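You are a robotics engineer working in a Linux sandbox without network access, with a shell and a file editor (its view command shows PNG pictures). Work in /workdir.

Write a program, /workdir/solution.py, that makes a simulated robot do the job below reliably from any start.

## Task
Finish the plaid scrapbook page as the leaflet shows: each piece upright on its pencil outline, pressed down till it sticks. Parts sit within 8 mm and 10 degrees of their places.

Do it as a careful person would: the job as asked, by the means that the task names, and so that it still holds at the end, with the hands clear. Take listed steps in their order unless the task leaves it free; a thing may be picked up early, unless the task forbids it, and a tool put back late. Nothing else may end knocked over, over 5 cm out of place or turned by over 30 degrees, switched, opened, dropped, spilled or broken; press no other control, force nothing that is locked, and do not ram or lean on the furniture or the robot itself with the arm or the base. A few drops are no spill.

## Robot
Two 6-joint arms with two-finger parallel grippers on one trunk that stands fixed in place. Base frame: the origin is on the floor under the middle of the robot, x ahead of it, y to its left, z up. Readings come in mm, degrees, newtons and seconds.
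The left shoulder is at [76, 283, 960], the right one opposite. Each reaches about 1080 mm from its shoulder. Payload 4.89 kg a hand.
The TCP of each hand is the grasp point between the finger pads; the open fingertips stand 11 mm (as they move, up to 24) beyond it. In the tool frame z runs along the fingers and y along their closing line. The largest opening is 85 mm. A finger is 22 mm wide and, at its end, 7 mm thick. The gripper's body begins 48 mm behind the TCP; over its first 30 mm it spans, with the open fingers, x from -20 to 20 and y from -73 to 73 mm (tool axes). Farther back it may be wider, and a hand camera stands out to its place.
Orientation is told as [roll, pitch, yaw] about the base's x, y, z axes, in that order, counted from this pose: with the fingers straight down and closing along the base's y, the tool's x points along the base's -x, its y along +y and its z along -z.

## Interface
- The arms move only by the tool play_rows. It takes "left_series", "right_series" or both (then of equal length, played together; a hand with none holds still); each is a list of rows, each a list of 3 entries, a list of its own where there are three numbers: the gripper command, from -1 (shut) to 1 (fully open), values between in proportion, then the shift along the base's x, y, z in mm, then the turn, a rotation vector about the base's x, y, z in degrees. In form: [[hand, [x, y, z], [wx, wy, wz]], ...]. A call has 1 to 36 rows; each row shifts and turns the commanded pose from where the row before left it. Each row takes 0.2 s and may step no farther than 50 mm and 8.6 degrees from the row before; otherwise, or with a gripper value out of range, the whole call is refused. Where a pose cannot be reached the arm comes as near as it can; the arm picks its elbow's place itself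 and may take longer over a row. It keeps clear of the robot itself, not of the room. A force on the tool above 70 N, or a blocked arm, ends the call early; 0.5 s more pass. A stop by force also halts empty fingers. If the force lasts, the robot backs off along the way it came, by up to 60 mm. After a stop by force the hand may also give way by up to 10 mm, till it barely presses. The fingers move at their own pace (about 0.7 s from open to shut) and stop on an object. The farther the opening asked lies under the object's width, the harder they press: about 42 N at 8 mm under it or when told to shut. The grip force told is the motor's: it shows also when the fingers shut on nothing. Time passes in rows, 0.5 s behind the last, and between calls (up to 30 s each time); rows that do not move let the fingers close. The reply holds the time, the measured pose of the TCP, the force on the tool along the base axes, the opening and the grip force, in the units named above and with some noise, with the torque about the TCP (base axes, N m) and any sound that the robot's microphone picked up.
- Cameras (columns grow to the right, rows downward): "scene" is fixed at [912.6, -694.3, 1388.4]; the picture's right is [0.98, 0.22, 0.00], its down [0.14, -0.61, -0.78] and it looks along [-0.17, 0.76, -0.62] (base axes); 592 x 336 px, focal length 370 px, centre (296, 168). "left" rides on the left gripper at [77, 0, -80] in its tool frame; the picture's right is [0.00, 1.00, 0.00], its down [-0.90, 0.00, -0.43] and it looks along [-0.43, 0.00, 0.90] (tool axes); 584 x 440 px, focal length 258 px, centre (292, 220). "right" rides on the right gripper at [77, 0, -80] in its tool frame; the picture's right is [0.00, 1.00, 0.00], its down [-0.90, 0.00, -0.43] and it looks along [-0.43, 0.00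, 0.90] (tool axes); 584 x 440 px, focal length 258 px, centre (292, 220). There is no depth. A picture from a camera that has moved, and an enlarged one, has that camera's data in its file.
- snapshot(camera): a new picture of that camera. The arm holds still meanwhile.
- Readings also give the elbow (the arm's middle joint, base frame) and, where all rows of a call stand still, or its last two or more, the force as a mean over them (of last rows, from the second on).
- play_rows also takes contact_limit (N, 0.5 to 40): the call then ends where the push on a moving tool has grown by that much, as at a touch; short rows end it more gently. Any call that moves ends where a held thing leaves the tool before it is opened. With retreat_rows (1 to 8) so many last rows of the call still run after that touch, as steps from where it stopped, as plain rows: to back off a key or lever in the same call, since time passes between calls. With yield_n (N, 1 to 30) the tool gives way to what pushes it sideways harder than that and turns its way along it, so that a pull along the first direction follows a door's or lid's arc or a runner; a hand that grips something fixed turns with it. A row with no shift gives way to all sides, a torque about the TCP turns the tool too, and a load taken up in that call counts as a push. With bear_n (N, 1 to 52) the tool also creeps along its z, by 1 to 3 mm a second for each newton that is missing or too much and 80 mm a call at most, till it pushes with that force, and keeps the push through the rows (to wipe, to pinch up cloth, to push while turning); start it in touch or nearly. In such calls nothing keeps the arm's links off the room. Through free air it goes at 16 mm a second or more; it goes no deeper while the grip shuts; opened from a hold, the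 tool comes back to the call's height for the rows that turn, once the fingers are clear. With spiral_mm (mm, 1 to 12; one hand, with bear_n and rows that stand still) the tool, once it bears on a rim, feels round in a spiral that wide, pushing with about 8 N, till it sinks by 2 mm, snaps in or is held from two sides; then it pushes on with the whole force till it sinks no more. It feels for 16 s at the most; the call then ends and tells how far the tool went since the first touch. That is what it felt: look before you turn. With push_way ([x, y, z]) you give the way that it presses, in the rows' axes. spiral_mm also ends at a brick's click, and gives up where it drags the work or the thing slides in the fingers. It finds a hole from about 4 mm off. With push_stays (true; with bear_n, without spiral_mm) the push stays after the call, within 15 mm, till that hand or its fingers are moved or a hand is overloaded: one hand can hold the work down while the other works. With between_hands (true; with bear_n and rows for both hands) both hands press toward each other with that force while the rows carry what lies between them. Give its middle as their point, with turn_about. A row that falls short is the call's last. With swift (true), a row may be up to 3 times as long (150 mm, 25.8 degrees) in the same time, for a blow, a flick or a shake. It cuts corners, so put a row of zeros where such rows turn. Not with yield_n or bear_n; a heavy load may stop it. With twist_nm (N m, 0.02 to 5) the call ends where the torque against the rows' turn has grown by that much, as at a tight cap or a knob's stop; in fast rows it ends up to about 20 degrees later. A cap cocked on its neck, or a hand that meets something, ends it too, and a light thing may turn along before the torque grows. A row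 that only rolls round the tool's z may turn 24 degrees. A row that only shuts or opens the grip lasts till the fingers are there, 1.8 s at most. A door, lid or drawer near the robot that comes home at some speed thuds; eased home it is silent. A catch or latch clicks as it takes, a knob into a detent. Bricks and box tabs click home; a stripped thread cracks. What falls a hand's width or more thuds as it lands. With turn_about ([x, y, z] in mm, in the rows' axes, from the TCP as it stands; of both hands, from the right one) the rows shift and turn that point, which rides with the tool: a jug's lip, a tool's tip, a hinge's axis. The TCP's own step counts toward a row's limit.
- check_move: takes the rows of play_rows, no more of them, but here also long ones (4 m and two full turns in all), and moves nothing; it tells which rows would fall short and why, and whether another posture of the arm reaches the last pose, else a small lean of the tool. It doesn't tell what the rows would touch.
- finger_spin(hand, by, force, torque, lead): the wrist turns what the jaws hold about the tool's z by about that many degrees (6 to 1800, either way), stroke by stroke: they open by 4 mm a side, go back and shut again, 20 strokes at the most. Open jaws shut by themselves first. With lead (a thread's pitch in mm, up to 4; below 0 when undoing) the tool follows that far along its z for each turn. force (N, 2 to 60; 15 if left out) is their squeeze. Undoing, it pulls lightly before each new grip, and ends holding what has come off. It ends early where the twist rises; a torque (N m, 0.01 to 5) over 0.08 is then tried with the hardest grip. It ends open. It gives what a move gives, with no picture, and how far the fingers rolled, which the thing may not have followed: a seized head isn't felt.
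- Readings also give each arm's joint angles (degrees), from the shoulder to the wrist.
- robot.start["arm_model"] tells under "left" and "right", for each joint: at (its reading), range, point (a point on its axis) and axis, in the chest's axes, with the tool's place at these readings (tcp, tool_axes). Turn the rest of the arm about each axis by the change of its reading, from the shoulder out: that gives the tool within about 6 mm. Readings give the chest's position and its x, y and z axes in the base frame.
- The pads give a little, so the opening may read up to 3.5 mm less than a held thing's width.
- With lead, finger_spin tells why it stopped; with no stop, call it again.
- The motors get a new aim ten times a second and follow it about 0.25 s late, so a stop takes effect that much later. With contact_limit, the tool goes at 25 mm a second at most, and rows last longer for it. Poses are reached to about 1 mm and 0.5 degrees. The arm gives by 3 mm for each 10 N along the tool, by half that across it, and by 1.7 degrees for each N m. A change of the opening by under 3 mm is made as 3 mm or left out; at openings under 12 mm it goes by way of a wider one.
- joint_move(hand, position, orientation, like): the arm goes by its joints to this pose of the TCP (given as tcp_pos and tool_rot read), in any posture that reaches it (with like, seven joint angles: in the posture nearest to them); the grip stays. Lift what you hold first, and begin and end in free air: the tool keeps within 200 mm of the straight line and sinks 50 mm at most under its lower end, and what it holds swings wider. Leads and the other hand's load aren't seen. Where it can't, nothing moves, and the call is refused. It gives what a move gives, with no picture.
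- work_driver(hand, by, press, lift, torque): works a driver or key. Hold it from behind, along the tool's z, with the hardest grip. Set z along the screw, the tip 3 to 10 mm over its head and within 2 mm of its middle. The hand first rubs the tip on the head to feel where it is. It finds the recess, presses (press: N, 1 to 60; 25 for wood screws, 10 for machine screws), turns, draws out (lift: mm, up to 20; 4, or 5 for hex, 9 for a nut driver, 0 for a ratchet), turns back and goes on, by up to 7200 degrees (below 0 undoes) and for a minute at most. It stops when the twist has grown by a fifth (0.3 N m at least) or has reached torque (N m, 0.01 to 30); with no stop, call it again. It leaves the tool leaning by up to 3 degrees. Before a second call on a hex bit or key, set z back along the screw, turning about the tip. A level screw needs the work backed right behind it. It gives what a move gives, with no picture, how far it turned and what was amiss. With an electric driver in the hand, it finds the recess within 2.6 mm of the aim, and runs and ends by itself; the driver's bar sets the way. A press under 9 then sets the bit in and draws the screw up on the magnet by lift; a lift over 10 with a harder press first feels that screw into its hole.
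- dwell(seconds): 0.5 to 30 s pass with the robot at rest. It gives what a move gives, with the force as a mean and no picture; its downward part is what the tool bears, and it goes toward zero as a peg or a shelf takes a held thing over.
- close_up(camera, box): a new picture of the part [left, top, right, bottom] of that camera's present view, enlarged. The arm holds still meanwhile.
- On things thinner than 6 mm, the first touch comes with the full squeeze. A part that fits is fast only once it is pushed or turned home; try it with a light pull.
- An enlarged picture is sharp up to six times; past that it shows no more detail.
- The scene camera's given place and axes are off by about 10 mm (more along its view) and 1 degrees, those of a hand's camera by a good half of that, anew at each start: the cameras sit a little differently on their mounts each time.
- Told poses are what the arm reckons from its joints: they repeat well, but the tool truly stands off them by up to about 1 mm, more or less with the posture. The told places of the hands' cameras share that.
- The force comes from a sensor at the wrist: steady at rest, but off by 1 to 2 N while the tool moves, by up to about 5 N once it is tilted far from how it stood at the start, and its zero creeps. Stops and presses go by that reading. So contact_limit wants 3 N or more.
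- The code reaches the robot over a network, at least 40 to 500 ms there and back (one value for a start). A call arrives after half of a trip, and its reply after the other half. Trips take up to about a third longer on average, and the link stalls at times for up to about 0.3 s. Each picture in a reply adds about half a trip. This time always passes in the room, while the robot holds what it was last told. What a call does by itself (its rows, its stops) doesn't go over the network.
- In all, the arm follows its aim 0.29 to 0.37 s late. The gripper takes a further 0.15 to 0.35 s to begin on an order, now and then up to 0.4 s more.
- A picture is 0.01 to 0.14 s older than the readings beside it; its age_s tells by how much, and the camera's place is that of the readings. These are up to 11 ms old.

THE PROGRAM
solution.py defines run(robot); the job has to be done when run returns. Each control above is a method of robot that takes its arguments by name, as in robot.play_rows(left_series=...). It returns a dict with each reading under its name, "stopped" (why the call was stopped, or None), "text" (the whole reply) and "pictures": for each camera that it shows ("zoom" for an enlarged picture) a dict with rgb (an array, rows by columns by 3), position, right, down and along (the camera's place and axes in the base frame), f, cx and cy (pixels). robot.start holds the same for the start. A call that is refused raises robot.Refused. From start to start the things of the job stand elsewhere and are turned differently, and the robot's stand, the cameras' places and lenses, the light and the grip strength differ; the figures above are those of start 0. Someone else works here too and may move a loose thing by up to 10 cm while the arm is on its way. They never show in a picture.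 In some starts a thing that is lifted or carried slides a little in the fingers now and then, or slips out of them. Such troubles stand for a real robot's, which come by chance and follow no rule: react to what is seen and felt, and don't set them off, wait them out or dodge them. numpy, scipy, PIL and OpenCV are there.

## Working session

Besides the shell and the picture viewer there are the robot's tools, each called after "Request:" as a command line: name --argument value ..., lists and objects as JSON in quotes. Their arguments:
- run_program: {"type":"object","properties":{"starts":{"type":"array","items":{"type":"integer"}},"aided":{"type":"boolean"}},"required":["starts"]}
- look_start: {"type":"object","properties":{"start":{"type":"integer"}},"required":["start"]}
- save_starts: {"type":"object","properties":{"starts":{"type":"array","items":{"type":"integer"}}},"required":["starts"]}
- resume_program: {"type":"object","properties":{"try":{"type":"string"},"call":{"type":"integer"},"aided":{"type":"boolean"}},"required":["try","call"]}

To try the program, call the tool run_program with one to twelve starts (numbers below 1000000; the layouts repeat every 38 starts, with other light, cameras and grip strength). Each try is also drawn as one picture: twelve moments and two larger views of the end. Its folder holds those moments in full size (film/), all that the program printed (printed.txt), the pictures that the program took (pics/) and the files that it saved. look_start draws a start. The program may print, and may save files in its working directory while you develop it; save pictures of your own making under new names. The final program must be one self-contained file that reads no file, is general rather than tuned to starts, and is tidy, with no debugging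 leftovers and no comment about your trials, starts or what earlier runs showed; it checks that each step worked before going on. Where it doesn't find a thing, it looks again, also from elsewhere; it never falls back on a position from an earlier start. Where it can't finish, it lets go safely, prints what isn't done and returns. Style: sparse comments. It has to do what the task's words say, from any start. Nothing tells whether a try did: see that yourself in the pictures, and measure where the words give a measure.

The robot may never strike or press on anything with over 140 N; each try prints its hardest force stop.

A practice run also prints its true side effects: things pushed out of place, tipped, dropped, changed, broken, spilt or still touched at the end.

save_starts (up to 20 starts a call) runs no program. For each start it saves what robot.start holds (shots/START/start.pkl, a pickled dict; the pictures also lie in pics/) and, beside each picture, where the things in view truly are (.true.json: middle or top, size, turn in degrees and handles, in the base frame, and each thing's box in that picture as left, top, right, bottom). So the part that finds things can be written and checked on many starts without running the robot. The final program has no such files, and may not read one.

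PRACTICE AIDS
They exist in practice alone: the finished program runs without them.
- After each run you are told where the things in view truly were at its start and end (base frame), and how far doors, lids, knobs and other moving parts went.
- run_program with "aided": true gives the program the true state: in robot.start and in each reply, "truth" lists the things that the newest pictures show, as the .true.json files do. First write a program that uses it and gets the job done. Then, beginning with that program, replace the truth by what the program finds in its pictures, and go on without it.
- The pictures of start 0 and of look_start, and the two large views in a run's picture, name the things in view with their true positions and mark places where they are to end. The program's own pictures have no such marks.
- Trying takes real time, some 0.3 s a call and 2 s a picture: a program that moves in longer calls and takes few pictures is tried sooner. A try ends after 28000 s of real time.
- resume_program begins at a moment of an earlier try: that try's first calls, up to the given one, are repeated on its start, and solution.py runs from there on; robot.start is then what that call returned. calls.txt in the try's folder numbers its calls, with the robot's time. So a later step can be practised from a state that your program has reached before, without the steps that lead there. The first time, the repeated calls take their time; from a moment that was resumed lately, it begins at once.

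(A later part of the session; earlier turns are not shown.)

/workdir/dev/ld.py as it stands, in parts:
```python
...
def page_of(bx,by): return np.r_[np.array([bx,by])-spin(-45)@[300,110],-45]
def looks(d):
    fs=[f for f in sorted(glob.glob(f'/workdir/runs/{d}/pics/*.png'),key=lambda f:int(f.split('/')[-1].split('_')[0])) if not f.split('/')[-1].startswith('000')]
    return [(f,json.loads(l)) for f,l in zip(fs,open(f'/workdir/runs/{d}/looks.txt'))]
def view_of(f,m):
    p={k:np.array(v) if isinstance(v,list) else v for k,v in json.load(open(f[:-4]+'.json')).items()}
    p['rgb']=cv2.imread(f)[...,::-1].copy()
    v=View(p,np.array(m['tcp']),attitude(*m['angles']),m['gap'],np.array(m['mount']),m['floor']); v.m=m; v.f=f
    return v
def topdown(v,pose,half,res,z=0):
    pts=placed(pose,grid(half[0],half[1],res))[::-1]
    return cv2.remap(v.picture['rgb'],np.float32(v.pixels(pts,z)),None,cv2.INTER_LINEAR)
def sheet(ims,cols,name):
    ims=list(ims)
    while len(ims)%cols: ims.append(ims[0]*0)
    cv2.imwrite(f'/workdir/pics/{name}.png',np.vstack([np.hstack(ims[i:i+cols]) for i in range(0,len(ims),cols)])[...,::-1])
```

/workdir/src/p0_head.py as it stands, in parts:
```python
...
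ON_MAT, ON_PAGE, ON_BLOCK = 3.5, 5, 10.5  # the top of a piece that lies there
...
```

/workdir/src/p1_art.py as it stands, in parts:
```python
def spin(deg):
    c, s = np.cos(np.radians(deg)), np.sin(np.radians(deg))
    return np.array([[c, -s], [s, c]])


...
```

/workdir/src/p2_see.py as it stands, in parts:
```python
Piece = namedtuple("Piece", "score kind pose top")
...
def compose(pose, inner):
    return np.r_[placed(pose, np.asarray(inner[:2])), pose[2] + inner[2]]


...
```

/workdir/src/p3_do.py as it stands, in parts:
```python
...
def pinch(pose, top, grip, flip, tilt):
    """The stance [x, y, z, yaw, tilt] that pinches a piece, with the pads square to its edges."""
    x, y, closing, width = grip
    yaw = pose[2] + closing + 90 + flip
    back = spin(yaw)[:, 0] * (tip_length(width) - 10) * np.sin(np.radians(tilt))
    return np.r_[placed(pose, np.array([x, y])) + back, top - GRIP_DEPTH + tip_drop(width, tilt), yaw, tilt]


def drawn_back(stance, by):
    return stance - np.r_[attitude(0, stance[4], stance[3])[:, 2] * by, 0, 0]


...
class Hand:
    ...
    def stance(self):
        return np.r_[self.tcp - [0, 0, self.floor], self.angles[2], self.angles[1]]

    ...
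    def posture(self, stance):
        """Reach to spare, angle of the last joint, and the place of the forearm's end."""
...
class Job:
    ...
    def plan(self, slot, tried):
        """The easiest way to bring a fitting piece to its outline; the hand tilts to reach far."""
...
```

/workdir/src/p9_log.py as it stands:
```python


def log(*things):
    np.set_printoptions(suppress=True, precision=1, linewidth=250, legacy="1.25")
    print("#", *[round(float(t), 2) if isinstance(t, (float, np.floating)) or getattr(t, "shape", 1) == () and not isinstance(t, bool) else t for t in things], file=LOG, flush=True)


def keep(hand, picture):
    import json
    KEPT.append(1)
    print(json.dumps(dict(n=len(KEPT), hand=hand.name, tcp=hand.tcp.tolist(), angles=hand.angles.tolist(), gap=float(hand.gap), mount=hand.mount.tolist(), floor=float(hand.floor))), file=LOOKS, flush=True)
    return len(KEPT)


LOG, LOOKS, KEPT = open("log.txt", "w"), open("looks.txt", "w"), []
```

Request:
run_program --starts '[6,9,10,12,13,14,17,18,19,24,27,20]'

```text
start 6: the program ran to its end; ended at 684 s after 312 calls; force stops 0; side effects: none; picture: runs/020_start6/film.png
truly, at the start (base frame, mm): chipboard bauble middle [601.0, 254.0, 755.0], turned -45.0 degrees; striped ornament middle [527.0, 180.0, 755.0], turned -45.0 degrees; chipboard bell middle [453.0, 106.0, 755.0], turned -45.0 degrees; chipboard bow middle [647.0, 201.0, 755.0], turned -45.0 degrees; chipboard bow middle [576.0, 131.0, 755.0], turned -45.0 degrees; chipboard bow middle [505.0, 60.0, 755.0], turned -45.0 degrees; matted snapshot middle [509.0, 304.0, 755.0], turned -45.0 degrees; matted snapshot middle [407.0, 202.0, 755.0], turned -45.0 degrees; title banner middle [1008.0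, -145.0, 755.0], turned -45.0 degrees; letter j tile middle [969.0, -233.0, 755.0], turned -45.0 degrees; letter u tile middle [877.0, -141.0, 755.0], turned -45.0 degrees; letter l tile middle [1015.0, -279.0, 755.0], turned -45.0 degrees; letter y tile middle [923.0, -187.0, 755.0], turned -45.0 degrees; date tag middle [824.0, -237.0, 755.0], turned -45.0 degrees; snowflake disc middle [891.0, -304.0, 755.0], turned -45.0 degrees; snowflake disc middle [939.0, -352.0, 755.0], turned -45.0 degrees
truly, at the end (base frame, mm): chipboard bauble middle [746.0, -20.0, 751.0], turned -45.0 degrees; striped ornament middle [736.0, -100.0, 750.0], turned -45.0 degrees; chipboard bell middle [812.0, -93.0, 750.0], turned -44.0 degrees; chipboard bow middle [781.0, 16.0, 750.0], turned -45.0 degrees; chipboard bow middle [773.0, -63.0, 750.0], turned -44.0 degrees; chipboard bow middle [844.0, -60.0, 751.0], turned -45.0 degrees; matted snapshot middle [706.0, 132.0, 750.0], turned -40.0 degrees; matted snapshot middle [750.0, 76.0, 750.0], turned -49.0 degrees; title banner middle [674.0, 49.0, 750.0], turned -45.0 degrees; letter j tile middle [604.0, 55.0, 750.0], turned -46.0 degrees; letter u tile middle [630.0, 30.0, 750.0], turned -45.0 degrees; letter l tile middle [657.0, 2.0, 751.0], turned -45.0 degrees; letter y tile middle [683.0, -23.0, 750.0], turned -44.0 degrees; date tag middle [587.0, -24.0, 750.0], turned -42.0 degrees; snowflake disc middle [652.0, -100.0, 750.0], turned -45.0 degrees; snowflake disc middle [726.0, -175.0, 751.0], turned -45.0 degrees
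All pieces are pressed down on their outlines.

start 9: the program ran to its end; ended at 577 s after 304 calls; force stops 0; side effects: none; picture: runs/020_start9/film.png
truly, at the start (base frame, mm): chipboard bauble middle [566.0, 290.0, 755.0], turned -45.0 degrees; striped ornament middle [492.0, 216.0, 755.0], turned -45.0 degrees; chipboard bell middle [417.0, 141.0, 755.0], turned -45.0 degrees; chipboard bow middle [611.0, 237.0, 755.0], turned -45.0 degrees; chipboard bow middle [541.0, 166.0, 755.0], turned -45.0 degrees; chipboard bow middle [470.0, 95.0, 755.0], turned -45.0 degrees; matted snapshot middle [474.0, 339.0, 755.0], turned -45.0 degrees; matted snapshot middle [371.0, 237.0, 755.0], turned -45.0 degrees; title banner middle [972.0, -110.0, 755.0], turned -45.0 degrees; letter j tile middle [933.0, -198.0, 755.0], turned -45.0 degrees; letter u tile middle [841.0, -106.0, 755.0], turned -45.0 degrees; letter l tile middle [979.0, -244.0, 755.0], turned -45.0 degrees; letter y tile middle [887.0, -152.0, 755.0], turned -45.0 degrees; date tag middle [788.0, -202.0, 755.0], turned -45.0 degrees; snowflake disc middle [856.0, -269.0, 755.0], turned -45.0 degrees; snowflake disc middle [904.0, -317.0, 755.0], turned -45.0 degrees
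truly, at the end (base frame, mm): chipboard bauble middle [709.0, 15.0, 750.0], turned -45.0 degrees; striped ornament middle [700.0, -65.0, 750.0], turned -46.0 degrees; chipboard bell middle [775.0, -58.0, 750.0], turned -45.0 degrees; chipboard bow middle [746.0, 52.0, 751.0], turned -45.0 degrees; chipboard bow middle [736.0, -28.0, 750.0], turned -45.0 degrees; chipboard bow middle [809.0, -24.0, 751.0], turned -46.0 degrees; matted snapshot middle [670.0, 167.0, 750.0], turned -40.0 degrees; matted snapshot middle [714.0, 112.0, 750.0], turned -49.0 degrees; title banner middle [638.0, 84.0, 750.0], turned -45.0 degrees; letter j tile middle [568.0, 91.0, 751.0], turned -45.0 degrees; letter u tile middle [595.0, 64.0, 750.0], turned -45.0 degrees; letter l tile middle [619.0, 39.0, 750.0], turned -46.0 degrees; letter y tile middle [647.0, 12.0, 750.0], turned -44.0 degrees; date tag middle [551.0, 11.0, 750.0], turned -42.0 degrees; snowflake disc middle [615.0, -65.0, 750.0], turned -45.0 degrees; snowflake disc middle [689.0, -140.0, 751.0], turned -45.0 degrees
All pieces are pressed down on their outlines.

start 10: the program ran to its end; ended at 663 s after 312 calls; force stops 0; side effects: none; picture: runs/020_start10/film.png
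truly, at the start (base frame, mm): chipboard bauble middle [601.0, 254.0, 755.0], turned -45.0 degrees; striped ornament middle [527.0, 180.0, 755.0], turned -45.0 degrees; chipboard bell middle [453.0, 106.0, 755.0], turned -45.0 degrees; chipboard bow middle [647.0, 201.0, 755.0], turned -45.0 degrees; chipboard bow middle [576.0, 131.0, 755.0], turned -45.0 degrees; chipboard bow middle [505.0, 60.0, 755.0], turned -45.0 degrees; matted snapshot middle [509.0, 304.0, 755.0], turned -45.0 degrees; matted snapshot middle [407.0, 202.0, 755.0], turned -45.0 degrees; title banner middle [1008.0, -145.0, 755.0], turned -45.0 degrees; letter j tile middle [969.0, -233.0, 755.0], turned -45.0 degrees; letter u tile middle [877.0, -141.0, 755.0], turned -45.0 degrees; letter l tile middle [1015.0, -279.0, 755.0], turned -45.0 degrees; letter y tile middle [923.0, -187.0, 755.0], turned -45.0 degrees; date tag middle [824.0, -237.0, 755.0], turned -45.0 degrees; snowflake disc middle [891.0, -304.0, 755.0], turned -45.0 degrees; snowflake disc middle [939.0, -352.0, 755.0], turned -45.0 degrees
truly, at the end (base frame, mm): chipboard bauble middle [745.0, -19.0, 750.0], turned -45.0 degrees; striped ornament middle [735.0, -100.0, 750.0], turned -45.0 degrees; chipboard bell middle [812.0, -91.0, 750.0], turned -45.0 degrees; chipboard bow middle [780.0, 17.0, 750.0], turned -45.0 degrees; chipboard bow middle [772.0, -63.0, 750.0], turned -45.0 degrees; chipboard bow middle [844.0, -58.0, 750.0], turned -45.0 degrees; matted snapshot middle [705.0, 132.0, 750.0], turned -40.0 degrees; matted snapshot middle [750.0, 77.0, 750.0], turned -49.0 degrees; title banner middle [675.0, 50.0, 750.0], turned -44.0 degrees; letter j tile middle [604.0, 56.0, 750.0], turned -45.0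 degrees; letter u tile middle [630.0, 30.0, 750.0], turned -45.0 degrees; letter l tile middle [656.0, 3.0, 750.0], turned -45.0 degrees; letter y tile middle [683.0, -22.0, 750.0], turned -45.0 degrees; date tag middle [586.0, -23.0, 750.0], turned -42.0 degrees; snowflake disc middle [650.0, -99.0, 750.0], turned -46.0 degrees; snowflake disc middle [726.0, -174.0, 750.0], turned -45.0 degrees
All pieces are pressed down on their outlines.

start 12: the program ran to its end; ended at 626 s after 304 calls; force stops 0; side effects: none; picture: runs/020_start12/film.png
truly, at the start (base frame, mm): chipboard bauble middle [566.0, 290.0, 755.0], turned -45.0 degrees; striped ornament middle [492.0, 216.0, 755.0], turned -45.0 degrees; chipboard bell middle [417.0, 141.0, 755.0], turned -45.0 degrees; chipboard bow middle [611.0, 237.0, 755.0], turned -45.0 degrees; chipboard bow middle [541.0, 166.0, 755.0], turned -45.0 degrees; chipboard bow middle [470.0, 95.0, 755.0], turned -45.0 degrees; matted snapshot middle [474.0, 339.0, 755.0], turned -45.0 degrees; matted snapshot middle [371.0, 237.0, 755.0], turned -45.0 degrees; title banner middle [972.0, -110.0, 755.0], turned -45.0 degrees; letter j tile middle [933.0, -198.0, 755.0], turned -45.0 degrees; letter u tile middle [841.0, -106.0, 755.0], turned -45.0 degrees; letter l tile middle [979.0, -244.0, 755.0], turned -45.0 degrees; letter y tile middle [887.0, -152.0, 755.0], turned -45.0 degrees; date tag middle [788.0, -202.0, 755.0], turned -45.0 degrees; snowflake disc middle [856.0, -269.0, 755.0], turned -45.0 degrees; snowflake disc middle [904.0, -317.0, 755.0], turned -45.0 degrees
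truly, at the end (base frame, mm): chipboard bauble middle [710.0, 15.0, 750.0], turned -45.0 degrees; striped ornament middle [699.0, -66.0, 750.0], turned -45.0 degrees; chipboard bell middle [776.0, -57.0, 751.0], turned -46.0 degrees; chipboard bow middle [745.0, 51.0, 750.0], turned -46.0 degrees; chipboard bow middle [736.0, -29.0, 750.0], turned -45.0 degrees; chipboard bow middle [809.0, -24.0, 751.0], turned -45.0 degrees; matted snapshot middle [671.0, 168.0, 750.0], turned -40.0 degrees; matted snapshot middle [715.0, 112.0, 750.0], turned -49.0 degrees; title banner middle [639.0, 85.0, 750.0], turned -45.0 degrees; letter j tile middle [568.0, 90.0, 751.0], turned -46.0 degrees; letter u tile middle [595.0, 64.0, 750.0], turned -45.0 degrees; letter l tile middle [621.0, 38.0, 750.0], turned -45.0 degrees; letter y tile middle [647.0, 12.0, 751.0], turned -46.0 degrees; date tag middle [552.0, 11.0, 750.0], turned -42.0 degrees; snowflake disc middle [614.0, -64.0, 751.0], turned -45.0 degrees; snowflake disc middle [689.0, -140.0, 751.0], turned -45.0 degrees
All pieces are pressed down on their outlines.

start 13: the program ran to its end; ended at 621 s after 304 calls; force stops 0; side effects: none; picture: runs/020_start13/film.png
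truly, at the start (base frame, mm): chipboard bauble middle [566.0, 219.0, 755.0], turned -45.0 degrees; striped ornament middle [492.0, 145.0, 755.0], turned -45.0 degrees; chipboard bell middle [417.0, 71.0, 755.0], turned -45.0 degrees; chipboard bow middle [611.0, 166.0, 755.0], turned -45.0 degrees; chipboard bow middle [541.0, 95.0, 755.0], turned -45.0 degrees; chipboard bow middle [470.0, 25.0, 755.0], turned -45.0 degrees; matted snapshot middle [474.0, 269.0, 755.0], turned -45.0 degrees; matted snapshot middle [371.0, 166.0, 755.0], turned -45.0 degrees; title banner middle [972.0, -180.0, 755.0], turned -45.0 degrees; letter j tile middle [933.0, -269.0, 755.0], turned -45.0 degrees; letter u tile middle [841.0, -177.0, 755.0], turned -45.0 degrees; letter l tile middle [979.0, -315.0, 755.0], turned -45.0 degrees; letter y tile middle [887.0, -223.0, 755.0], turned -45.0 degrees; date tag middle [788.0, -272.0, 755.0], turned -45.0 degrees; snowflake disc middle [856.0, -339.0, 755.0], turned -45.0 degrees; snowflake disc middle [904.0, -388.0, 755.0], turned -45.0 degrees
truly, at the end (base frame, mm): chipboard bauble middle [710.0, -57.0, 750.0], turned -45.0 degrees; striped ornament middle [701.0, -136.0, 751.0], turned -45.0 degrees; chipboard bell middle [776.0, -128.0, 750.0], turned -45.0 degrees; chipboard bow middle [746.0, -19.0, 750.0], turned -45.0 degrees; chipboard bow middle [738.0, -98.0, 750.0], turned -46.0 degrees; chipboard bow middle [810.0, -94.0, 751.0], turned -45.0 degrees; matted snapshot middle [671.0, 95.0, 750.0], turned -40.0 degrees; matted snapshot middle [715.0, 41.0, 750.0], turned -49.0 degrees; title banner middle [640.0, 14.0, 750.0], turned -45.0 degrees; letter j tile middle [569.0, 20.0, 751.0], turned -45.0 degrees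; letter u tile middle [596.0, -7.0, 751.0], turned -45.0 degrees; letter l tile middle [622.0, -32.0, 750.0], turned -45.0 degrees; letter y tile middle [648.0, -58.0, 750.0], turned -45.0 degrees; date tag middle [552.0, -59.0, 750.0], turned -42.0 degrees; snowflake disc middle [616.0, -135.0, 750.0], turned -46.0 degrees; snowflake disc middle [689.0, -211.0, 750.0], turned -46.0 degrees
All pieces are pressed down on their outlines.

start 14: the program ran to its end; ended at 580 s after 304 calls; force stops 0; side effects: none; picture: runs/020_start14/film.png
truly, at the start (base frame, mm): chipboard bauble middle [566.0, 219.0, 755.0], turned -45.0 degrees; striped ornament middle [492.0, 145.0, 755.0], turned -45.0 degrees; chipboard bell middle [417.0, 71.0, 755.0], turned -45.0 degrees; chipboard bow middle [611.0, 166.0, 755.0], turned -45.0 degrees; chipboard bow middle [541.0, 95.0, 755.0], turned -45.0 degrees; chipboard bow middle [470.0, 25.0, 755.0], turned -45.0 degrees; matted snapshot middle [474.0, 269.0, 755.0], turned -45.0 degrees; matted snapshot middle [371.0, 166.0, 755.0], turned -45.0 degrees; title banner middle [972.0, -180.0, 755.0], turned -45.0 degrees; letter j tile middle [933.0, -269.0, 755.0], turned -45.0 degrees; letter u tile middle [841.0, -177.0, 755.0], turned -45.0 degrees; letter l tile middle [979.0, -315.0, 755.0], turned -45.0 degrees; letter y tile middle [887.0, -223.0, 755.0], turned -45.0 degrees; date tag middle [788.0, -272.0, 755.0], turned -45.0 degrees; snowflake disc middle [856.0, -339.0, 755.0], turned -45.0 degrees; snowflake disc middle [904.0, -388.0, 755.0], turned -45.0 degrees
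truly, at the end (base frame, mm): chipboard bauble middle [709.0, -55.0, 750.0], turned -45.0 degrees; striped ornament middle [700.0, -136.0, 750.0], turned -45.0 degrees; chipboard bell middle [775.0, -128.0, 750.0], turned -46.0 degrees; chipboard bow middle [745.0, -19.0, 750.0], turned -45.0 degrees; chipboard bow middle [737.0, -99.0, 750.0], turned -45.0 degrees; chipboard bow middle [808.0, -94.0, 751.0], turned -45.0 degrees; matted snapshot middle [670.0, 96.0, 750.0], turned -40.0 degrees; matted snapshot middle [714.0, 42.0, 750.0], turned -50.0 degrees; title banner middle [639.0, 14.0, 750.0], turned -45.0 degrees; letter j tile middle [567.0, 20.0, 750.0], turned -45.0 degrees; letter u tile middle [595.0, -6.0, 750.0], turned -45.0 degrees; letter l tile middle [620.0, -32.0, 750.0], turned -45.0 degrees; letter y tile middle [646.0, -59.0, 750.0], turned -44.0 degrees; date tag middle [551.0, -59.0, 750.0], turned -42.0 degrees; snowflake disc middle [615.0, -134.0, 750.0], turned -45.0 degrees; snowflake disc middle [689.0, -210.0, 751.0], turned -45.0 degrees
All pieces are pressed down on their outlines.

start 17: the program ran to its end; ended at 886 s after 393 calls; force stops 0; side effects: none; picture: runs/020_start17/film.png
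truly, at the start (base frame, mm): chipboard bauble middle [601.0, 325.0, 755.0], turned -45.0 degrees; striped ornament middle [527.0, 251.0, 755.0], turned -45.0 degrees; chipboard bell middle [453.0, 177.0, 755.0], turned -45.0 degrees; chipboard bow middle [647.0, 272.0, 755.0], turned -45.0 degrees; chipboard bow middle [576.0, 201.0, 755.0], turned -45.0 degrees; chipboard bow middle [505.0, 131.0, 755.0], turned -45.0 degrees; matted snapshot middle [509.0, 375.0, 755.0], turned -45.0 degrees; matted snapshot middle [407.0, 272.0, 755.0], turned -45.0 degrees; title banner middle [1008.0, -74.0, 755.0], turned -45.0 degrees; letter j tile middle [969.0, -163.0, 755.0], turned -45.0 degrees; letter u tile middle [877.0, -71.0, 755.0], turned -45.0 degrees; letter l tile middle [1015.0, -209.0, 755.0], turned -45.0 degrees; letter y tile middle [923.0, -117.0, 755.0], turned -45.0 degrees; date tag middle [824.0, -166.0, 755.0], turned -45.0 degrees; snowflake disc middle [891.0, -233.0, 755.0], turned -45.0 degrees; snowflake disc middle [939.0, -281.0, 755.0], turned -45.0 degrees
truly, at the end (base frame, mm): chipboard bauble middle [744.0, 51.0, 750.0], turned -44.0 degrees; striped ornament middle [735.0, -29.0, 751.0], turned -45.0 degrees; chipboard bell middle [812.0, -21.0, 750.0], turned -45.0 degrees; chipboard bow middle [781.0, 87.0, 750.0], turned -45.0 degrees; chipboard bow middle [844.0, 12.0, 750.0], turned -45.0 degrees; chipboard bow middle [773.0, 5.0, 750.0], turned -44.0 degrees; matted snapshot middle [706.0, 203.0, 751.0], turned -40.0 degrees; matted snapshot middle [750.0, 147.0, 750.0], turned -49.0 degrees; title banner middle [674.0, 121.0, 750.0], turned -45.0 degrees; letter j tile middle [604.0, 126.0, 751.0], turned -45.0 degrees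; letter u tile middle [630.0, 100.0, 750.0], turned -45.0 degrees; letter l tile middle [656.0, 74.0, 750.0], turned -45.0 degrees; letter y tile middle [682.0, 48.0, 750.0], turned -45.0 degrees; date tag middle [587.0, 47.0, 750.0], turned -42.0 degrees; snowflake disc middle [651.0, -29.0, 750.0], turned -45.0 degrees; snowflake disc middle [725.0, -104.0, 751.0], turned -45.0 degrees
bow: it slipped out of the fingers
bow: a finger met something
bow: a finger met something
bow: a finger met something
bow: a finger met something
letter J: the hand didn't get over it
All pieces are pressed down on their outlines.

start 18: the program ran to its end; ended at 588 s after 315 calls; force stops 0; side effects: none; picture: runs/020_start18/film.png
truly, at the start (base frame, mm): chipboard bauble middle [601.0, 325.0, 755.0], turned -45.0 degrees; striped ornament middle [527.0, 251.0, 755.0], turned -45.0 degrees; chipboard bell middle [453.0, 177.0, 755.0], turned -45.0 degrees; chipboard bow middle [647.0, 272.0, 755.0], turned -45.0 degrees; chipboard bow middle [576.0, 201.0, 755.0], turned -45.0 degrees; chipboard bow middle [505.0, 131.0, 755.0], turned -45.0 degrees; matted snapshot middle [509.0, 375.0, 755.0], turned -45.0 degrees; matted snapshot middle [407.0, 272.0, 755.0], turned -45.0 degrees; title banner middle [1008.0, -74.0, 755.0], turned -45.0 degrees; letter j tile middle [969.0, -163.0, 755.0], turned -45.0 degrees; letter u tile middle [877.0, -71.0, 755.0], turned -45.0 degrees; letter l tile middle [1015.0, -209.0, 755.0], turned -45.0 degrees; letter y tile middle [923.0, -117.0, 755.0], turned -45.0 degrees; date tag middle [824.0, -166.0, 755.0], turned -45.0 degrees; snowflake disc middle [891.0, -233.0, 755.0], turned -45.0 degrees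; snowflake disc middle [939.0, -281.0, 755.0], turned -45.0 degrees
truly, at the end (base frame, mm): chipboard bauble middle [745.0, 51.0, 750.0], turned -45.0 degrees; striped ornament middle [735.0, -29.0, 750.0], turned -45.0 degrees; chipboard bell middle [811.0, -22.0, 750.0], turned -45.0 degrees; chipboard bow middle [781.0, 87.0, 751.0], turned -45.0 degrees; chipboard bow middle [772.0, 8.0, 751.0], turned -45.0 degrees; chipboard bow middle [844.0, 12.0, 751.0], turned -45.0 degrees; matted snapshot middle [705.0, 203.0, 750.0], turned -40.0 degrees; matted snapshot middle [749.0, 148.0, 750.0], turned -49.0 degrees; title banner middle [674.0, 120.0, 750.0], turned -45.0 degrees; letter j tile middle [604.0, 125.0, 750.0], turned -45.0 degrees; letter u tile middle [629.0, 100.0, 751.0], turned -45.0 degrees; letter l tile middle [655.0, 74.0, 750.0], turned -45.0 degrees; letter y tile middle [682.0, 47.0, 750.0], turned -45.0 degrees; date tag middle [586.0, 48.0, 750.0], turned -42.0 degrees; snowflake disc middle [650.0, -29.0, 751.0], turned -45.0 degrees; snowflake disc middle [724.0, -103.0, 751.0], turned -45.0 degrees
All pieces are pressed down on their outlines.

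start 19: the program ran to its end; ended at 670 s after 323 calls; force stops 0; side effects: none; picture: runs/020_start19/film.png
truly, at the start (base frame, mm): chipboard bauble middle [601.0, 184.0, 755.0], turned -45.0 degrees; striped ornament middle [527.0, 109.0, 755.0], turned -45.0 degrees; chipboard bell middle [453.0, 35.0, 755.0], turned -45.0 degrees; chipboard bow middle [647.0, 131.0, 755.0], turned -45.0 degrees; chipboard bow middle [576.0, 60.0, 755.0], turned -45.0 degrees; chipboard bow middle [505.0, -11.0, 755.0], turned -45.0 degrees; matted snapshot middle [509.0, 233.0, 755.0], turned -45.0 degrees; matted snapshot middle [407.0, 131.0, 755.0], turned -45.0 degrees; title banner middle [1008.0, -216.0, 755.0], turned -45.0 degrees; letter j tile middle [969.0, -304.0, 755.0], turned -45.0 degrees; letter u tile middle [877.0, -212.0, 755.0], turned -45.0 degrees; letter l tile middle [1015.0, -350.0, 755.0], turned -45.0 degrees; letter y tile middle [923.0, -258.0, 755.0], turned -45.0 degrees; date tag middle [824.0, -308.0, 755.0], turned -45.0 degrees; snowflake disc middle [891.0, -375.0, 755.0], turned -45.0 degrees; snowflake disc middle [939.0, -423.0, 755.0], turned -45.0 degrees
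truly, at the end (base frame, mm): chipboard bauble middle [746.0, -92.0, 751.0], turned -45.0 degrees; striped ornament middle [737.0, -171.0, 751.0], turned -45.0 degrees; chipboard bell middle [810.0, -164.0, 750.0], turned -45.0 degrees; chipboard bow middle [781.0, -56.0, 751.0], turned -45.0 degrees; chipboard bow middle [773.0, -135.0, 750.0], turned -45.0 degrees; chipboard bow middle [844.0, -131.0, 750.0], turned -44.0 degrees; matted snapshot middle [707.0, 60.0, 750.0], turned -40.0 degrees; matted snapshot middle [750.0, 6.0, 750.0], turned -49.0 degrees; title banner middle [675.0, -23.0, 750.0], turned -45.0 degrees; letter j tile middle [604.0, -17.0, 750.0], turned -46.0 degrees; letter u tile middle [630.0, -43.0, 750.0], turned -45.0 degrees; letter l tile middle [656.0, -69.0, 750.0], turned -45.0 degrees; letter y tile middle [682.0, -95.0, 750.0], turned -45.0 degrees; date tag middle [588.0, -96.0, 750.0], turned -42.0 degrees; snowflake disc middle [651.0, -171.0, 750.0], turned -45.0 degrees; snowflake disc middle [726.0, -245.0, 751.0], turned -44.0 degrees
banner: it slipped out of the fingers
All pieces are pressed down on their outlines.

start 24: the program ran to its end; ended at 617 s after 308 calls; force stops 0; side effects: none; picture: runs/020_start24/film.png
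truly, at the start (base frame, mm): chipboard bauble middle [601.0, 113.0, 755.0], turned -45.0 degrees; striped ornament middle [527.0, 39.0, 755.0], turned -45.0 degrees; chipboard bell middle [453.0, -35.0, 755.0], turned -45.0 degrees; chipboard bow middle [647.0, 60.0, 755.0], turned -45.0 degrees; chipboard bow middle [576.0, -11.0, 755.0], turned -45.0 degrees; chipboard bow middle [505.0, -81.0, 755.0], turned -45.0 degrees; matted snapshot middle [509.0, 163.0, 755.0], turned -45.0 degrees; title banner middle [1008.0, -286.0, 755.0], turned -45.0 degrees; letter j tile middle [969.0, -375.0, 755.0], turned -45.0 degrees; letter u tile middle [877.0, -283.0, 755.0], turned -45.0 degrees; letter l tile middle [1015.0, -421.0, 755.0], turned -45.0 degrees; letter y tile middle [923.0, -329.0, 755.0], turned -45.0 degrees; date tag middle [824.0, -378.0, 755.0], turned -45.0 degrees; snowflake disc middle [891.0, -445.0, 755.0], turned -45.0 degrees; snowflake disc middle [939.0, -494.0, 755.0], turned -45.0 degrees; leaflet middle [912.0, 165.0, 873.0], turned -57.0 degrees
truly, at the end (base frame, mm): chipboard bauble middle [743.0, -162.0, 750.0], turned -45.0 degrees; striped ornament middle [735.0, -241.0, 750.0], turned -45.0 degrees; chipboard bell middle [810.0, -234.0, 750.0], turned -44.0 degrees; chipboard bow middle [843.0, -200.0, 750.0], turned -45.0 degrees; chipboard bow middle [780.0, -125.0, 751.0], turned -45.0 degrees; chipboard bow middle [771.0, -204.0, 750.0], turned -45.0 degrees; matted snapshot middle [705.0, -10.0, 750.0], turned -40.0 degrees; matted snapshot middle [749.0, -64.0, 750.0], turned -49.0 degrees; title banner middle [674.0, -92.0, 750.0], turned -45.0 degrees; letter j tile middle [603.0, -87.0, 750.0], turned -45.0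 degrees; letter u tile middle [630.0, -112.0, 750.0], turned -45.0 degrees; letter l tile middle [655.0, -138.0, 750.0], turned -45.0 degrees; letter y tile middle [682.0, -164.0, 750.0], turned -44.0 degrees; date tag middle [587.0, -165.0, 750.0], turned -42.0 degrees; snowflake disc middle [650.0, -242.0, 750.0], turned -45.0 degrees; snowflake disc middle [725.0, -316.0, 750.0], turned -45.0 degrees
All pieces are pressed down on their outlines.

start 27: the program ran to its end; ended at 588 s after 304 calls; force stops 0; side effects: none; picture: runs/020_start27/film.png
truly, at the start (base frame, mm): chipboard bauble middle [566.0, 360.0, 755.0], turned -45.0 degrees; striped ornament middle [492.0, 286.0, 755.0], turned -45.0 degrees; chipboard bell middle [417.0, 212.0, 755.0], turned -45.0 degrees; chipboard bow middle [611.0, 307.0, 755.0], turned -45.0 degrees; chipboard bow middle [541.0, 237.0, 755.0], turned -45.0 degrees; chipboard bow middle [470.0, 166.0, 755.0], turned -45.0 degrees; matted snapshot middle [474.0, 410.0, 755.0], turned -45.0 degrees; matted snapshot middle [371.0, 308.0, 755.0], turned -45.0 degrees; title banner middle [972.0, -39.0, 755.0], turned -45.0 degrees; letter j tile middle [933.0, -127.0, 755.0], turned -45.0 degrees; letter u tile middle [841.0, -35.0, 755.0], turned -45.0 degrees; letter l tile middle [979.0, -173.0, 755.0], turned -45.0 degrees; letter y tile middle [887.0, -81.0, 755.0], turned -45.0 degrees; date tag middle [788.0, -131.0, 755.0], turned -45.0 degrees; snowflake disc middle [856.0, -198.0, 755.0], turned -45.0 degrees; snowflake disc middle [904.0, -246.0, 755.0], turned -45.0 degrees
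truly, at the end (base frame, mm): chipboard bauble middle [708.0, 86.0, 750.0], turned -45.0 degrees; striped ornament middle [698.0, 6.0, 750.0], turned -46.0 degrees; chipboard bell middle [773.0, 13.0, 750.0], turned -45.0 degrees; chipboard bow middle [743.0, 121.0, 750.0], turned -46.0 degrees; chipboard bow middle [735.0, 43.0, 750.0], turned -45.0 degrees; chipboard bow middle [806.0, 46.0, 750.0], turned -45.0 degrees; matted snapshot middle [670.0, 238.0, 750.0], turned -40.0 degrees; matted snapshot middle [713.0, 182.0, 751.0], turned -49.0 degrees; title banner middle [638.0, 156.0, 750.0], turned -45.0 degrees; letter j tile middle [567.0, 162.0, 750.0], turned -46.0 degrees; letter u tile middle [594.0, 136.0, 750.0], turned -46.0 degrees; letter l tile middle [619.0, 109.0, 750.0], turned -46.0 degrees; letter y tile middle [646.0, 84.0, 750.0], turned -45.0 degrees; date tag middle [550.0, 84.0, 750.0], turned -42.0 degrees; snowflake disc middle [613.0, 7.0, 750.0], turned -46.0 degrees; snowflake disc middle [687.0, -70.0, 750.0], turned -46.0 degrees
All pieces are pressed down on their outlines.

start 20: the program ran to its end; ended at 657 s after 315 calls; force stops 0; side effects: none; picture: runs/020_start20/film.png
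truly, at the start (base frame, mm): chipboard bauble middle [601.0, 325.0, 755.0], turned -45.0 degrees; striped ornament middle [527.0, 251.0, 755.0], turned -45.0 degrees; chipboard bell middle [453.0, 177.0, 755.0], turned -45.0 degrees; chipboard bow middle [647.0, 272.0, 755.0], turned -45.0 degrees; chipboard bow middle [576.0, 201.0, 755.0], turned -45.0 degrees; chipboard bow middle [505.0, 131.0, 755.0], turned -45.0 degrees; matted snapshot middle [509.0, 375.0, 755.0], turned -45.0 degrees; matted snapshot middle [407.0, 272.0, 755.0], turned -45.0 degrees; title banner middle [1008.0, -74.0, 755.0], turned -45.0 degrees; letter j tile middle [969.0, -163.0, 755.0], turned -45.0 degrees; letter u tile middle [877.0, -71.0, 755.0], turned -45.0 degrees; letter l tile middle [1015.0, -209.0, 755.0], turned -45.0 degrees; letter y tile middle [923.0, -117.0, 755.0], turned -45.0 degrees; date tag middle [824.0, -166.0, 755.0], turned -45.0 degrees; snowflake disc middle [891.0, -233.0, 755.0], turned -45.0 degrees; snowflake disc middle [939.0, -281.0, 755.0], turned -45.0 degrees
truly, at the end (base frame, mm): chipboard bauble middle [745.0, 50.0, 750.0], turned -45.0 degrees; striped ornament middle [736.0, -30.0, 751.0], turned -45.0 degrees; chipboard bell middle [811.0, -22.0, 750.0], turned -45.0 degrees; chipboard bow middle [781.0, 86.0, 751.0], turned -45.0 degrees; chipboard bow middle [772.0, 7.0, 750.0], turned -45.0 degrees; chipboard bow middle [845.0, 12.0, 750.0], turned -45.0 degrees; matted snapshot middle [706.0, 202.0, 750.0], turned -40.0 degrees; matted snapshot middle [751.0, 147.0, 750.0], turned -49.0 degrees; title banner middle [675.0, 120.0, 750.0], turned -45.0 degrees; letter j tile middle [604.0, 126.0, 751.0], turned -45.0 degrees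; letter u tile middle [631.0, 99.0, 751.0], turned -44.0 degrees; letter l tile middle [656.0, 73.0, 750.0], turned -45.0 degrees; letter y tile middle [683.0, 47.0, 751.0], turned -45.0 degrees; date tag middle [587.0, 46.0, 750.0], turned -42.0 degrees; snowflake disc middle [651.0, -29.0, 750.0], turned -45.0 degrees; snowflake disc middle [727.0, -105.0, 750.0], turned -45.0 degrees
All pieces are pressed down on their outlines.
```

```bash
cd /workdir; python3 dev/stats.py 020; grep -v "^# \(press\|lying\|held\|down\|page\)" runs/020_start17/log.txt | sed -n '/bauble left/,/letter U right/p' | cut -c1-330 | sed 's/letter [JULY] 0\.[0-9]* \[[^]]*\]; //g; s/disc 0\.[0-9]* \[[^]]*\]; //g' | tr '\n' '|' | sed 's/# //g'; echo; grep -h -B2 -A5 "# again" runs/020_*/log.txt | grep -v look | tr '\n' '|'
```

```text
tree snapshot     n 12 seen>=0.85 top 9.5-10.7 | held>=0.76 max[2.2 1.2 0.5] | down 0.6..1.7..2.2 | lying>=0.86 mean[-0.   0.6  0.1] max[0.8 1.3 0.4] top 4.1-5.0 | page>=0.94 | press 24 4.4-5.1 again 0
wreath snapshot   n 12 seen>=0.86 top 9.1-10.2 | held>=0.80 max[2.1 1.8 0.3] | down 1.1..1.8..2.2 | lying>=0.88 mean[-0.   0.8 -0.1] max[0.8 1.5 0.5] top 4.0-4.7 | page>=0.94 | press 24 4.5-5.1 again 0
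bell              n 12 seen>=0.93 top 11.5-13.8 | held>=0.89 max[1.5 2.2 2.1] | down 0.7..1.6..2.4 | lying>=0.92 mean[0.1 0.3 0. ] max[0.6 0.9 0.7] top 4.4-5.8 | page>=0.92 | press 24 4.2-4.8 again 0
striped ornament  n 12 seen>=0.95 top 9.8-11.8 | held>=0.93 max[2.  3.  1.6] | down 0.6..1.5..3.3 | lying>=0.95 mean[0.1 0.6 0. ] max[0.6 2.4 0.5] top 4.2-5.5 | page>=0.84 | press 24 4.5-5.1 again 0
bauble            n 12 seen>=0.97 top 11.1-12.2 | held>=0.94 max[1.8 1.9 0.6] | down 1.0..1.9..2.5 | lying>=0.95 mean[0.  1.  0.2] max[0.6 2.  0.9] top 3.8-5.2 | page>=0.95 | press 24 4.4-4.9 again 0
bow               n 36 seen>=0.96 top 4.8-14.1 | held>=0.85 max[3.5 4.6 2. ] | down 0.9..2.0..7.0 | lying>=0.93 mean[-0.   0.8 -0. ] max[1.6 2.4 0.9] top 3.9-5.9 | page>=0.92 | press 24 4.1-4.7 again 0
banner            n 12 seen>=0.81 top 3.0-11.3 | held>=0.65 max[2.8 2.  1. ] | down 0.8..1.6..2.3 | lying>=0.80 mean[-0.1  0.  -0. ] max[0.7 0.8 0.4] top 5.0-5.9 | page>=0.91 | press 23 4.5-4.9 again 0
letter L          n 12 seen>=0.95 top 9.4-14.5 | held>=0.93 max[1.8 1.6 1.1] | down 0.9..1.9..2.6 | lying>=0.94 mean[ 0.  -0.  -0.1] max[0.7 0.8 0.5] top 4.6-6.4 | page>=0.87 | press 24 4.2-4.8 again 0
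letter Y          n 12 seen>=0.93 top 9.3-13.8 | held>=0.88 max[1.2 1.4 1.4] | down 1.2..1.7..2.5 | lying>=0.91 mean[0.1 0.3 0.1] max[0.5 0.9 1.1] top 4.8-6.1 | page>=0.92 | press 24 4.2-4.9 again 0
letter U          n 12 seen>=0.94 top 9.9-13.3 | held>=0.82 max[1.8 2.  0.9] | down 1.1..1.8..2.1 | lying>=0.92 mean[0.2 0.3 0.2] max[1.1 1.1 0.8] top 4.7-6.3 | page>=0.93 | press 24 4.3-4.8 again 0
letter J          n 12 seen>=0.97 top 10.2-14.3 | held>=0.91 max[1.2 1.5 1.4] | down 0.9..1.4..2.1 | lying>=0.96 mean[ 0.3 -0.1 -0.1] max[1.  0.6 1.1] top 4.3-5.8 | page>=0.90 | press 24 4.3-4.7 again 0
disc              n 24 seen>=0.93 top 8.8-13.4 | held>=0.90 max[1.6 2.  2.3] | down 0.7..1.7..2.2 | lying>=0.92 mean[-0.1  0.5 -0. ] max[0.7 1.4 1.1] top 3.9-5.8 | page>=0.77 | press 23 4.2-4.9 again 0
tag               n 12 seen>=0.81 top 10.4-11.3 | held>=0.59 max[2.2 1.8 0.5] | down 0.8..1.8..2.3 | lying>=0.79 mean[0.8 0.2 0.2] max[1.5 0.6 0.6] top 3.7-5.7 | page>=0.91 | press 23 4.5-5.0 again 0
bauble left (0, 3, 0, 42) 0 0 seen 0.98 [-271.1  103.1   -0.1] 11.44|grip 41.6 20.8 depth 3.96 [-0.9  0.4  0. ]|look 31|look 32|look 33|bow left (0, 3, 0, 38) 0 0 seen 0.97 [-201.    98.5    0. ] 11.56|grip 37.6 19.8 depth 4.17 [0.  0.1 0.1]|look 34|look 35|look 36|bow left (0, 3, 0, 38) 0 0 seen 0.96 [-201.8   -2.1   -0.2] 12.38|grip 37.6 19.6 depth 3.79 [-0.2 -0.1  0.3]|STOP stopped in row 9 (left hand): the held thing left the tool; the commanded pose is now the measured one|TROUBLE bow it slipped out of the fingers|look 37|look 38|look 39|survey bow 0.88 [-168    4    0]; bow 0.88 [-201 -101    0]; tag 0.77 [233 -86   0]; banner 0.73 [298 110   0]|look 40|bow left (0, 0, 90, 21) 180 0 seen 0.96 [-201.  -100.7   -0. ] 8.92|grip 22.0 24.9 depth 3.68 [-0.7  0.4  0.3]|look 41|look 42|look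 43|bow left (0, 3, 0, 38) 0 0 seen 0.96 [-167.4    3.9    1.4] 5.16|TROUBLE bow a finger met something|look 44|look 45|look 46|survey bow 0.89 [-168    4    0]; tag 0.76 [233 -87   0]; banner 0.73 [298 110   0]|look 47|bow left (0, 3, 0, 38) 180 0 seen 0.97 [-166.4    5.1   -1.6] 4.76|TROUBLE bow a finger met something|look 48|look 49|look 50|survey bow 0.89 [-169    4    0]; tag 0.75 [232 -87   0]; banner 0.73 [298 109   0]|look 51|bow right (0, 3, 0, 38) 0 0 seen 0.96 [-167.3    3.4    1. ] 6.24|TROUBLE bow a finger met something|look 52|look 53|look 54|survey bow 0.89 [-169    4    1]; tag 0.76 [233 -85   0]; banner 0.72 [298 111   0]|look 55|bow left (0, 3, 0, 38) 0 0 seen 0.96 [-166.8    3.5    1.3] 6.09|TROUBLE bow a finger met something|look 56|look 57|look 58|survey bow 0.89 [-169    4    0]; tag 0.77 [232 -86   0]; banner 0.73 [298 110   0]|look 59|bow right (0, 0, 90, 21) 180 0 seen 0.96 [-170.8    4.2   -0.5] 10.12|grip 15.9 0.1 depth 3.96 [ 0.2 -0.8  0.6]|grip 22.0 25.1 depth 3.9 [ 0.2 -1.3  0.5]|look 60|look 61|look 62|banner left (-25, 0, 90, 26) 0 45 seen 0.88 [297.  109.5   0.2] 10.52|grip 26.0 20.5 depth 4.2 [-2.   0.5 -0.3]|look 63|look 64|look 65|letter L right (0, 0, 0, 29) 180 25 seen 0.98 [397.2  17.4  -0.2] 11.48|grip 28.8 19.2 depth 3.97 [ 0.3 -1.   0.7]|look 66|look 67|TROUBLE letter J the hand didn't get over it|look 68|look 69|look 70|survey tag 0.76 [232 -86   0]|look 71|letter J right (0, 0, 90, 38) 0 25 seen 0.98 [332.7  18.2   0. ] 14.28|grip 38.0 20.2 depth 4.34 [-0.6 -0.1  1.3]|look 72|look 73|look 74|letter Y right (0, 0, 90, 38) 0 15 seen 0.97 [267.   18.9   0.1] 11.65|grip 38.0 20.4 depth 3.41 [ 0.1 -0.2  1.2]|look 75|look 76|look 77|letter U right (0, 0, 90, 38) 180 0 seen 0.96 [202.   18.5   0.3] 11.09|
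```

```bash
cd /workdir/dev && cat > t10.py <<'E'
from ld import *
L=looks('020_start17'); pg=page_of(1008,-74)
ims=[]
for n,u in ((69,280),(70,-280)):
    v=view_of(*L[n-1]); print(v.m['hand'])
ims=[topdown(view_of(*L[n-1]),compose(pg,(u,0,0)),(160,160),.5,5.5) for n,u in ((70,-290),(69,290))]
L2=looks('020_start17')
ims.append(topdown(view_of(*L[-2]),compose(pg,(290,0,0)),(160,160),.5,5.5))
sheet(ims,3,'z')
for n in (66,67,68): print(L[n-1][1])
E
python3 t10.py; grep -n "look 6[678]\|look 71" ../runs/020_start17/log.txt; awk '$2>640 && $2<740' ../runs/020_start17/calls.txt | tr '\n' ';'
```

```text
right
left
{'n': 66, 'hand': 'right', 'tcp': [649.4, 69.3, 782.5], 'angles': [-0.1, 24.8, -134.9], 'gap': 28.8, 'mount': [-1.956139105449873, -3.1127617802633547, -6.819356149340544, 0.14754337563173073, -0.3419590706651421, -0.6926101201743028], 'floor': 747.3965203128972}
{'n': 67, 'hand': 'right', 'tcp': [649.4, 68.3, 810.2], 'angles': [0.0, 25.3, -135.3], 'gap': 33.2, 'mount': [-1.956139105449873, -3.1127617802633547, -6.819356149340544, 0.14754337563173073, -0.3419590706651421, -0.6926101201743028], 'floor': 747.3965203128972}
{'n': 68, 'hand': 'right', 'tcp': [700.5, 60.6, 970.3], 'angles': [-0.2, 15.0, 45.1], 'gap': 85.2, 'mount': [-1.956139105449873, -3.1127617802633547, -6.819356149340544, 0.14754337563173073, -0.3419590706651421, -0.6926101201743028], 'floor': 747.3965203128972}
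159:# look 66
163:# look 67
168:# look 68
172:# look 71
273 641.2 s play_rows;274 642.8 s play_rows;275 648.0 s play_rows;276 649.1 s play_rows;277 650.2 s play_rows;278 651.4 s play_rows;279 652.6 s play_rows;280 653.7 s play_rows;281 654.9 s play_rows;282 656.2 s play_rows;283 658.9 s play_rows;284 659.1 s snapshot;285 661.9 s play_rows;286 662.1 s snapshot;287 665.4 s play_rows;288 667.9 s play_rows;289 668.1 s snapshot;290 678.2 s play_rows;291 683.1 s play_rows;292 683.3 s snapshot;293 685.9 s play_rows;294 688.0 s play_rows;295 690.4 s play_rows;296 696.2 s play_rows;297 696.4 s snapshot;298 698.2 s play_rows;299 700.2 s play_rows;300 701.7 s play_rows;301 703.8 s play_rows;302 704.1 s snapshot;303 706.4 s play_rows;304 709.2 s play_rows;305 711.3 s play_rows;306 712.8 s play_rows;307 716.0 s play_rows;308 716.2 s snapshot;309 718.7 s play_rows;310 720.6 s play_rows;311 723.0 s play_rows;312 727.4 s play_rows;313 727.6 s snapshot;314 729.3 s play_rows;315 731.2 s play_rows;316 733.3 s play_rows;317 735.4 s play_rows;318 735.6 s snapshot;319 738.1 s play_rows;
```

View /workdir/pics/z.png

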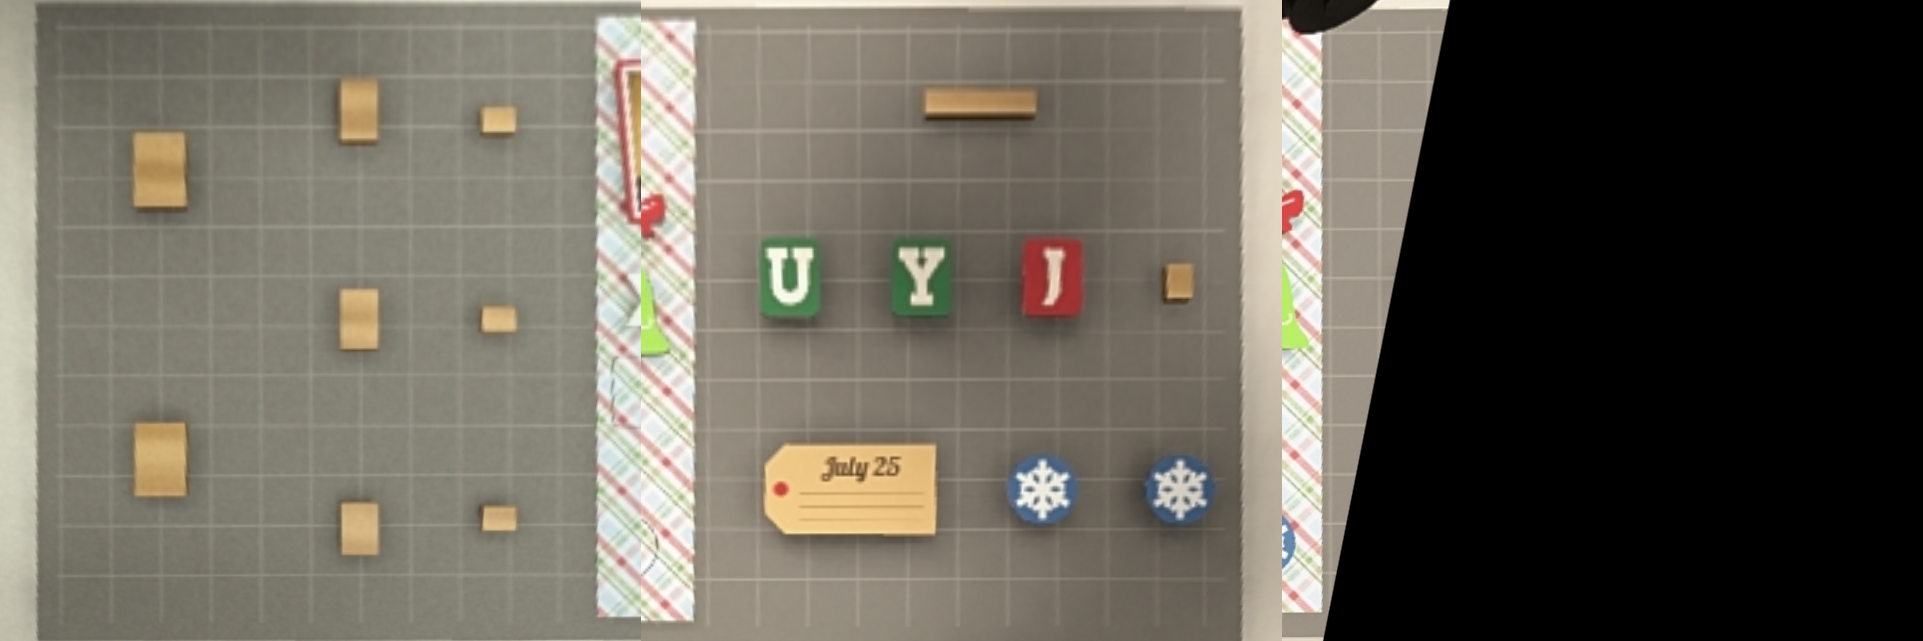

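```bash
cd /workdir && cp solution.py dev/sol_v3.py && cat src/p0_head.py src/p1_art.py src/p2_see.py src/p3_do.py src/p9_log.py > solution.py && cat >> solution.py <<'E'

def run(robot):
    np.set_printoptions(suppress=True,precision=1,linewidth=200)
    print(robot.start["text"][400:1300])
    job=Job(robot); h=job.right; h.floor=747.4
    print(h.stance,h.angles,h.posture(h.stance))
    job.page=np.r_[np.array([1008,-74])-spin(-45)@[298,109],-45]
    job.hand=h
    job.loose=[Piece(1,"letter J",compose(job.page,[333,18.5,0]),8)]
    pl=job.plan(job.slots[12],[]); print(pl)
    s=drawn_back(pinch(pl.piece.pose,ON_BLOCK,pl.grip,pl.flip,pl.tilt),40); print(s,h.posture(s))
    d=s[:3]-h.stance[:3]
    print(robot.check_move(right_series=[[0,list(d),[0,0,0]]])["text"])
E
```

```text
(no output)
```

Request:
resume_program --try "020_start17" --call 276

```text
start 17: the program ran to its end; ended at 649 s after 1 calls; force stops 0; side effects: none; picture: runs/021_start17/film.png
truly, at the start (base frame, mm): chipboard bauble middle [601.0, 325.0, 755.0], turned -45.0 degrees; striped ornament middle [527.0, 251.0, 755.0], turned -45.0 degrees; chipboard bell middle [453.0, 177.0, 755.0], turned -45.0 degrees; chipboard bow middle [647.0, 272.0, 755.0], turned -45.0 degrees; chipboard bow middle [576.0, 201.0, 755.0], turned -45.0 degrees; chipboard bow middle [505.0, 131.0, 755.0], turned -45.0 degrees; matted snapshot middle [509.0, 375.0, 755.0], turned -45.0 degrees; matted snapshot middle [407.0, 272.0, 755.0], turned -45.0 degrees; title banner middle [1008.0, -74.0, 755.0], turned -45.0 degrees; letter j tile middle [969.0, -163.0, 755.0], turned -45.0 degrees; letter u tile middle [877.0, -71.0, 755.0], turned -45.0 degrees; letter l tile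 middle [1015.0, -209.0, 755.0], turned -45.0 degrees; letter y tile middle [923.0, -117.0, 755.0], turned -45.0 degrees; date tag middle [824.0, -166.0, 755.0], turned -45.0 degrees; snowflake disc middle [891.0, -233.0, 755.0], turned -45.0 degrees; snowflake disc middle [939.0, -281.0, 755.0], turned -45.0 degrees
truly, at the end (base frame, mm): chipboard bauble middle [743.0, 50.0, 750.0], turned -44.0 degrees; striped ornament middle [734.0, -30.0, 751.0], turned -45.0 degrees; chipboard bell middle [810.0, -22.0, 750.0], turned -45.0 degrees; chipboard bow middle [779.0, 86.0, 750.0], turned -45.0 degrees; chipboard bow middle [842.0, 10.0, 750.0], turned -45.0 degrees; chipboard bow middle [771.0, 4.0, 750.0], turned -44.0 degrees; matted snapshot middle [704.0, 202.0, 751.0], turned -40.0 degrees; matted snapshot middle [748.0, 146.0, 750.0], turned -49.0 degrees; title banner middle [672.0, 119.0, 750.0], turned -45.0 degrees; letter j tile middle [969.0, -163.0, 755.0], turned -45.0 degrees; letter u tile middle [877.0, -71.0, 755.0], turned -45.0 degrees; letter l tile middle [654.0, 72.0, 750.0], turned -45.0 degrees; letter y tile middle [923.0, -117.0, 755.0], turned -45.0 degrees; date tag middle [824.0, -166.0, 755.0], turned -45.0 degrees; snowflake disc middle [891.0, -233.0, 755.0], turned -45.0 degrees; snowflake disc middle [939.0, -281.0, 755.0], turned -45.0 degrees
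]
right_moment: [0.05, 0.04, -0.01]
right_finger_gap: 54.5
right_grip_force: 0.0
right_joint angles: [16.6, 81.2, 0.0, 2.7, 69.4, 93.8, -15.6]
right_elbow: [460.0, -293.0, 1025.1]
right hand out of reach, approached as far as the arm can: row 1 (row 1: joint 3 at its end (1 is at the shoulder); short by 7.0 mm and 4.0 degrees)
right joints allow a turn about the tool's z of: [190.0, -150.0]
chest position: [0.1, -0.1, 960.0]
chest axes: [[1.0, 0.0, 0.0], [0.0, 1.0, 0.0], [0.0, 0.0, 1.0]]
[837.  -65.2  60.5  32.8  15. ] [ 0.3 15.  32.8] (np.float64(0.3576015952759235), np.float64(-15.55287477426882), array([ 835.5, -187.4,  319.4]))
Plan(cost=np.float64(29.143503780540243), hand=<<run_path>.Hand object at 0x7ff3555f5bd0>, grip=(0, 0, 90, 38), flip=0, tilt=25, opening=np.int64(54), tight=False, piece=Piece(score=1, kind='letter J', pose=array([ 968.8, -162.7,  -45. ]), top=8))
[ 952.9 -146.9   67.6  135.    25. ] (np.float64(32.334953007805325), np.float64(-123.32788008159072), array([ 819.2, -228.3,  263.9]))
right hand would fall short: row 1 (row 1: joint 3 at its end (1 is at the shoulder); short by 138.0 mm and 0.0 degrees; no clear posture reaches the last pose from here)
```

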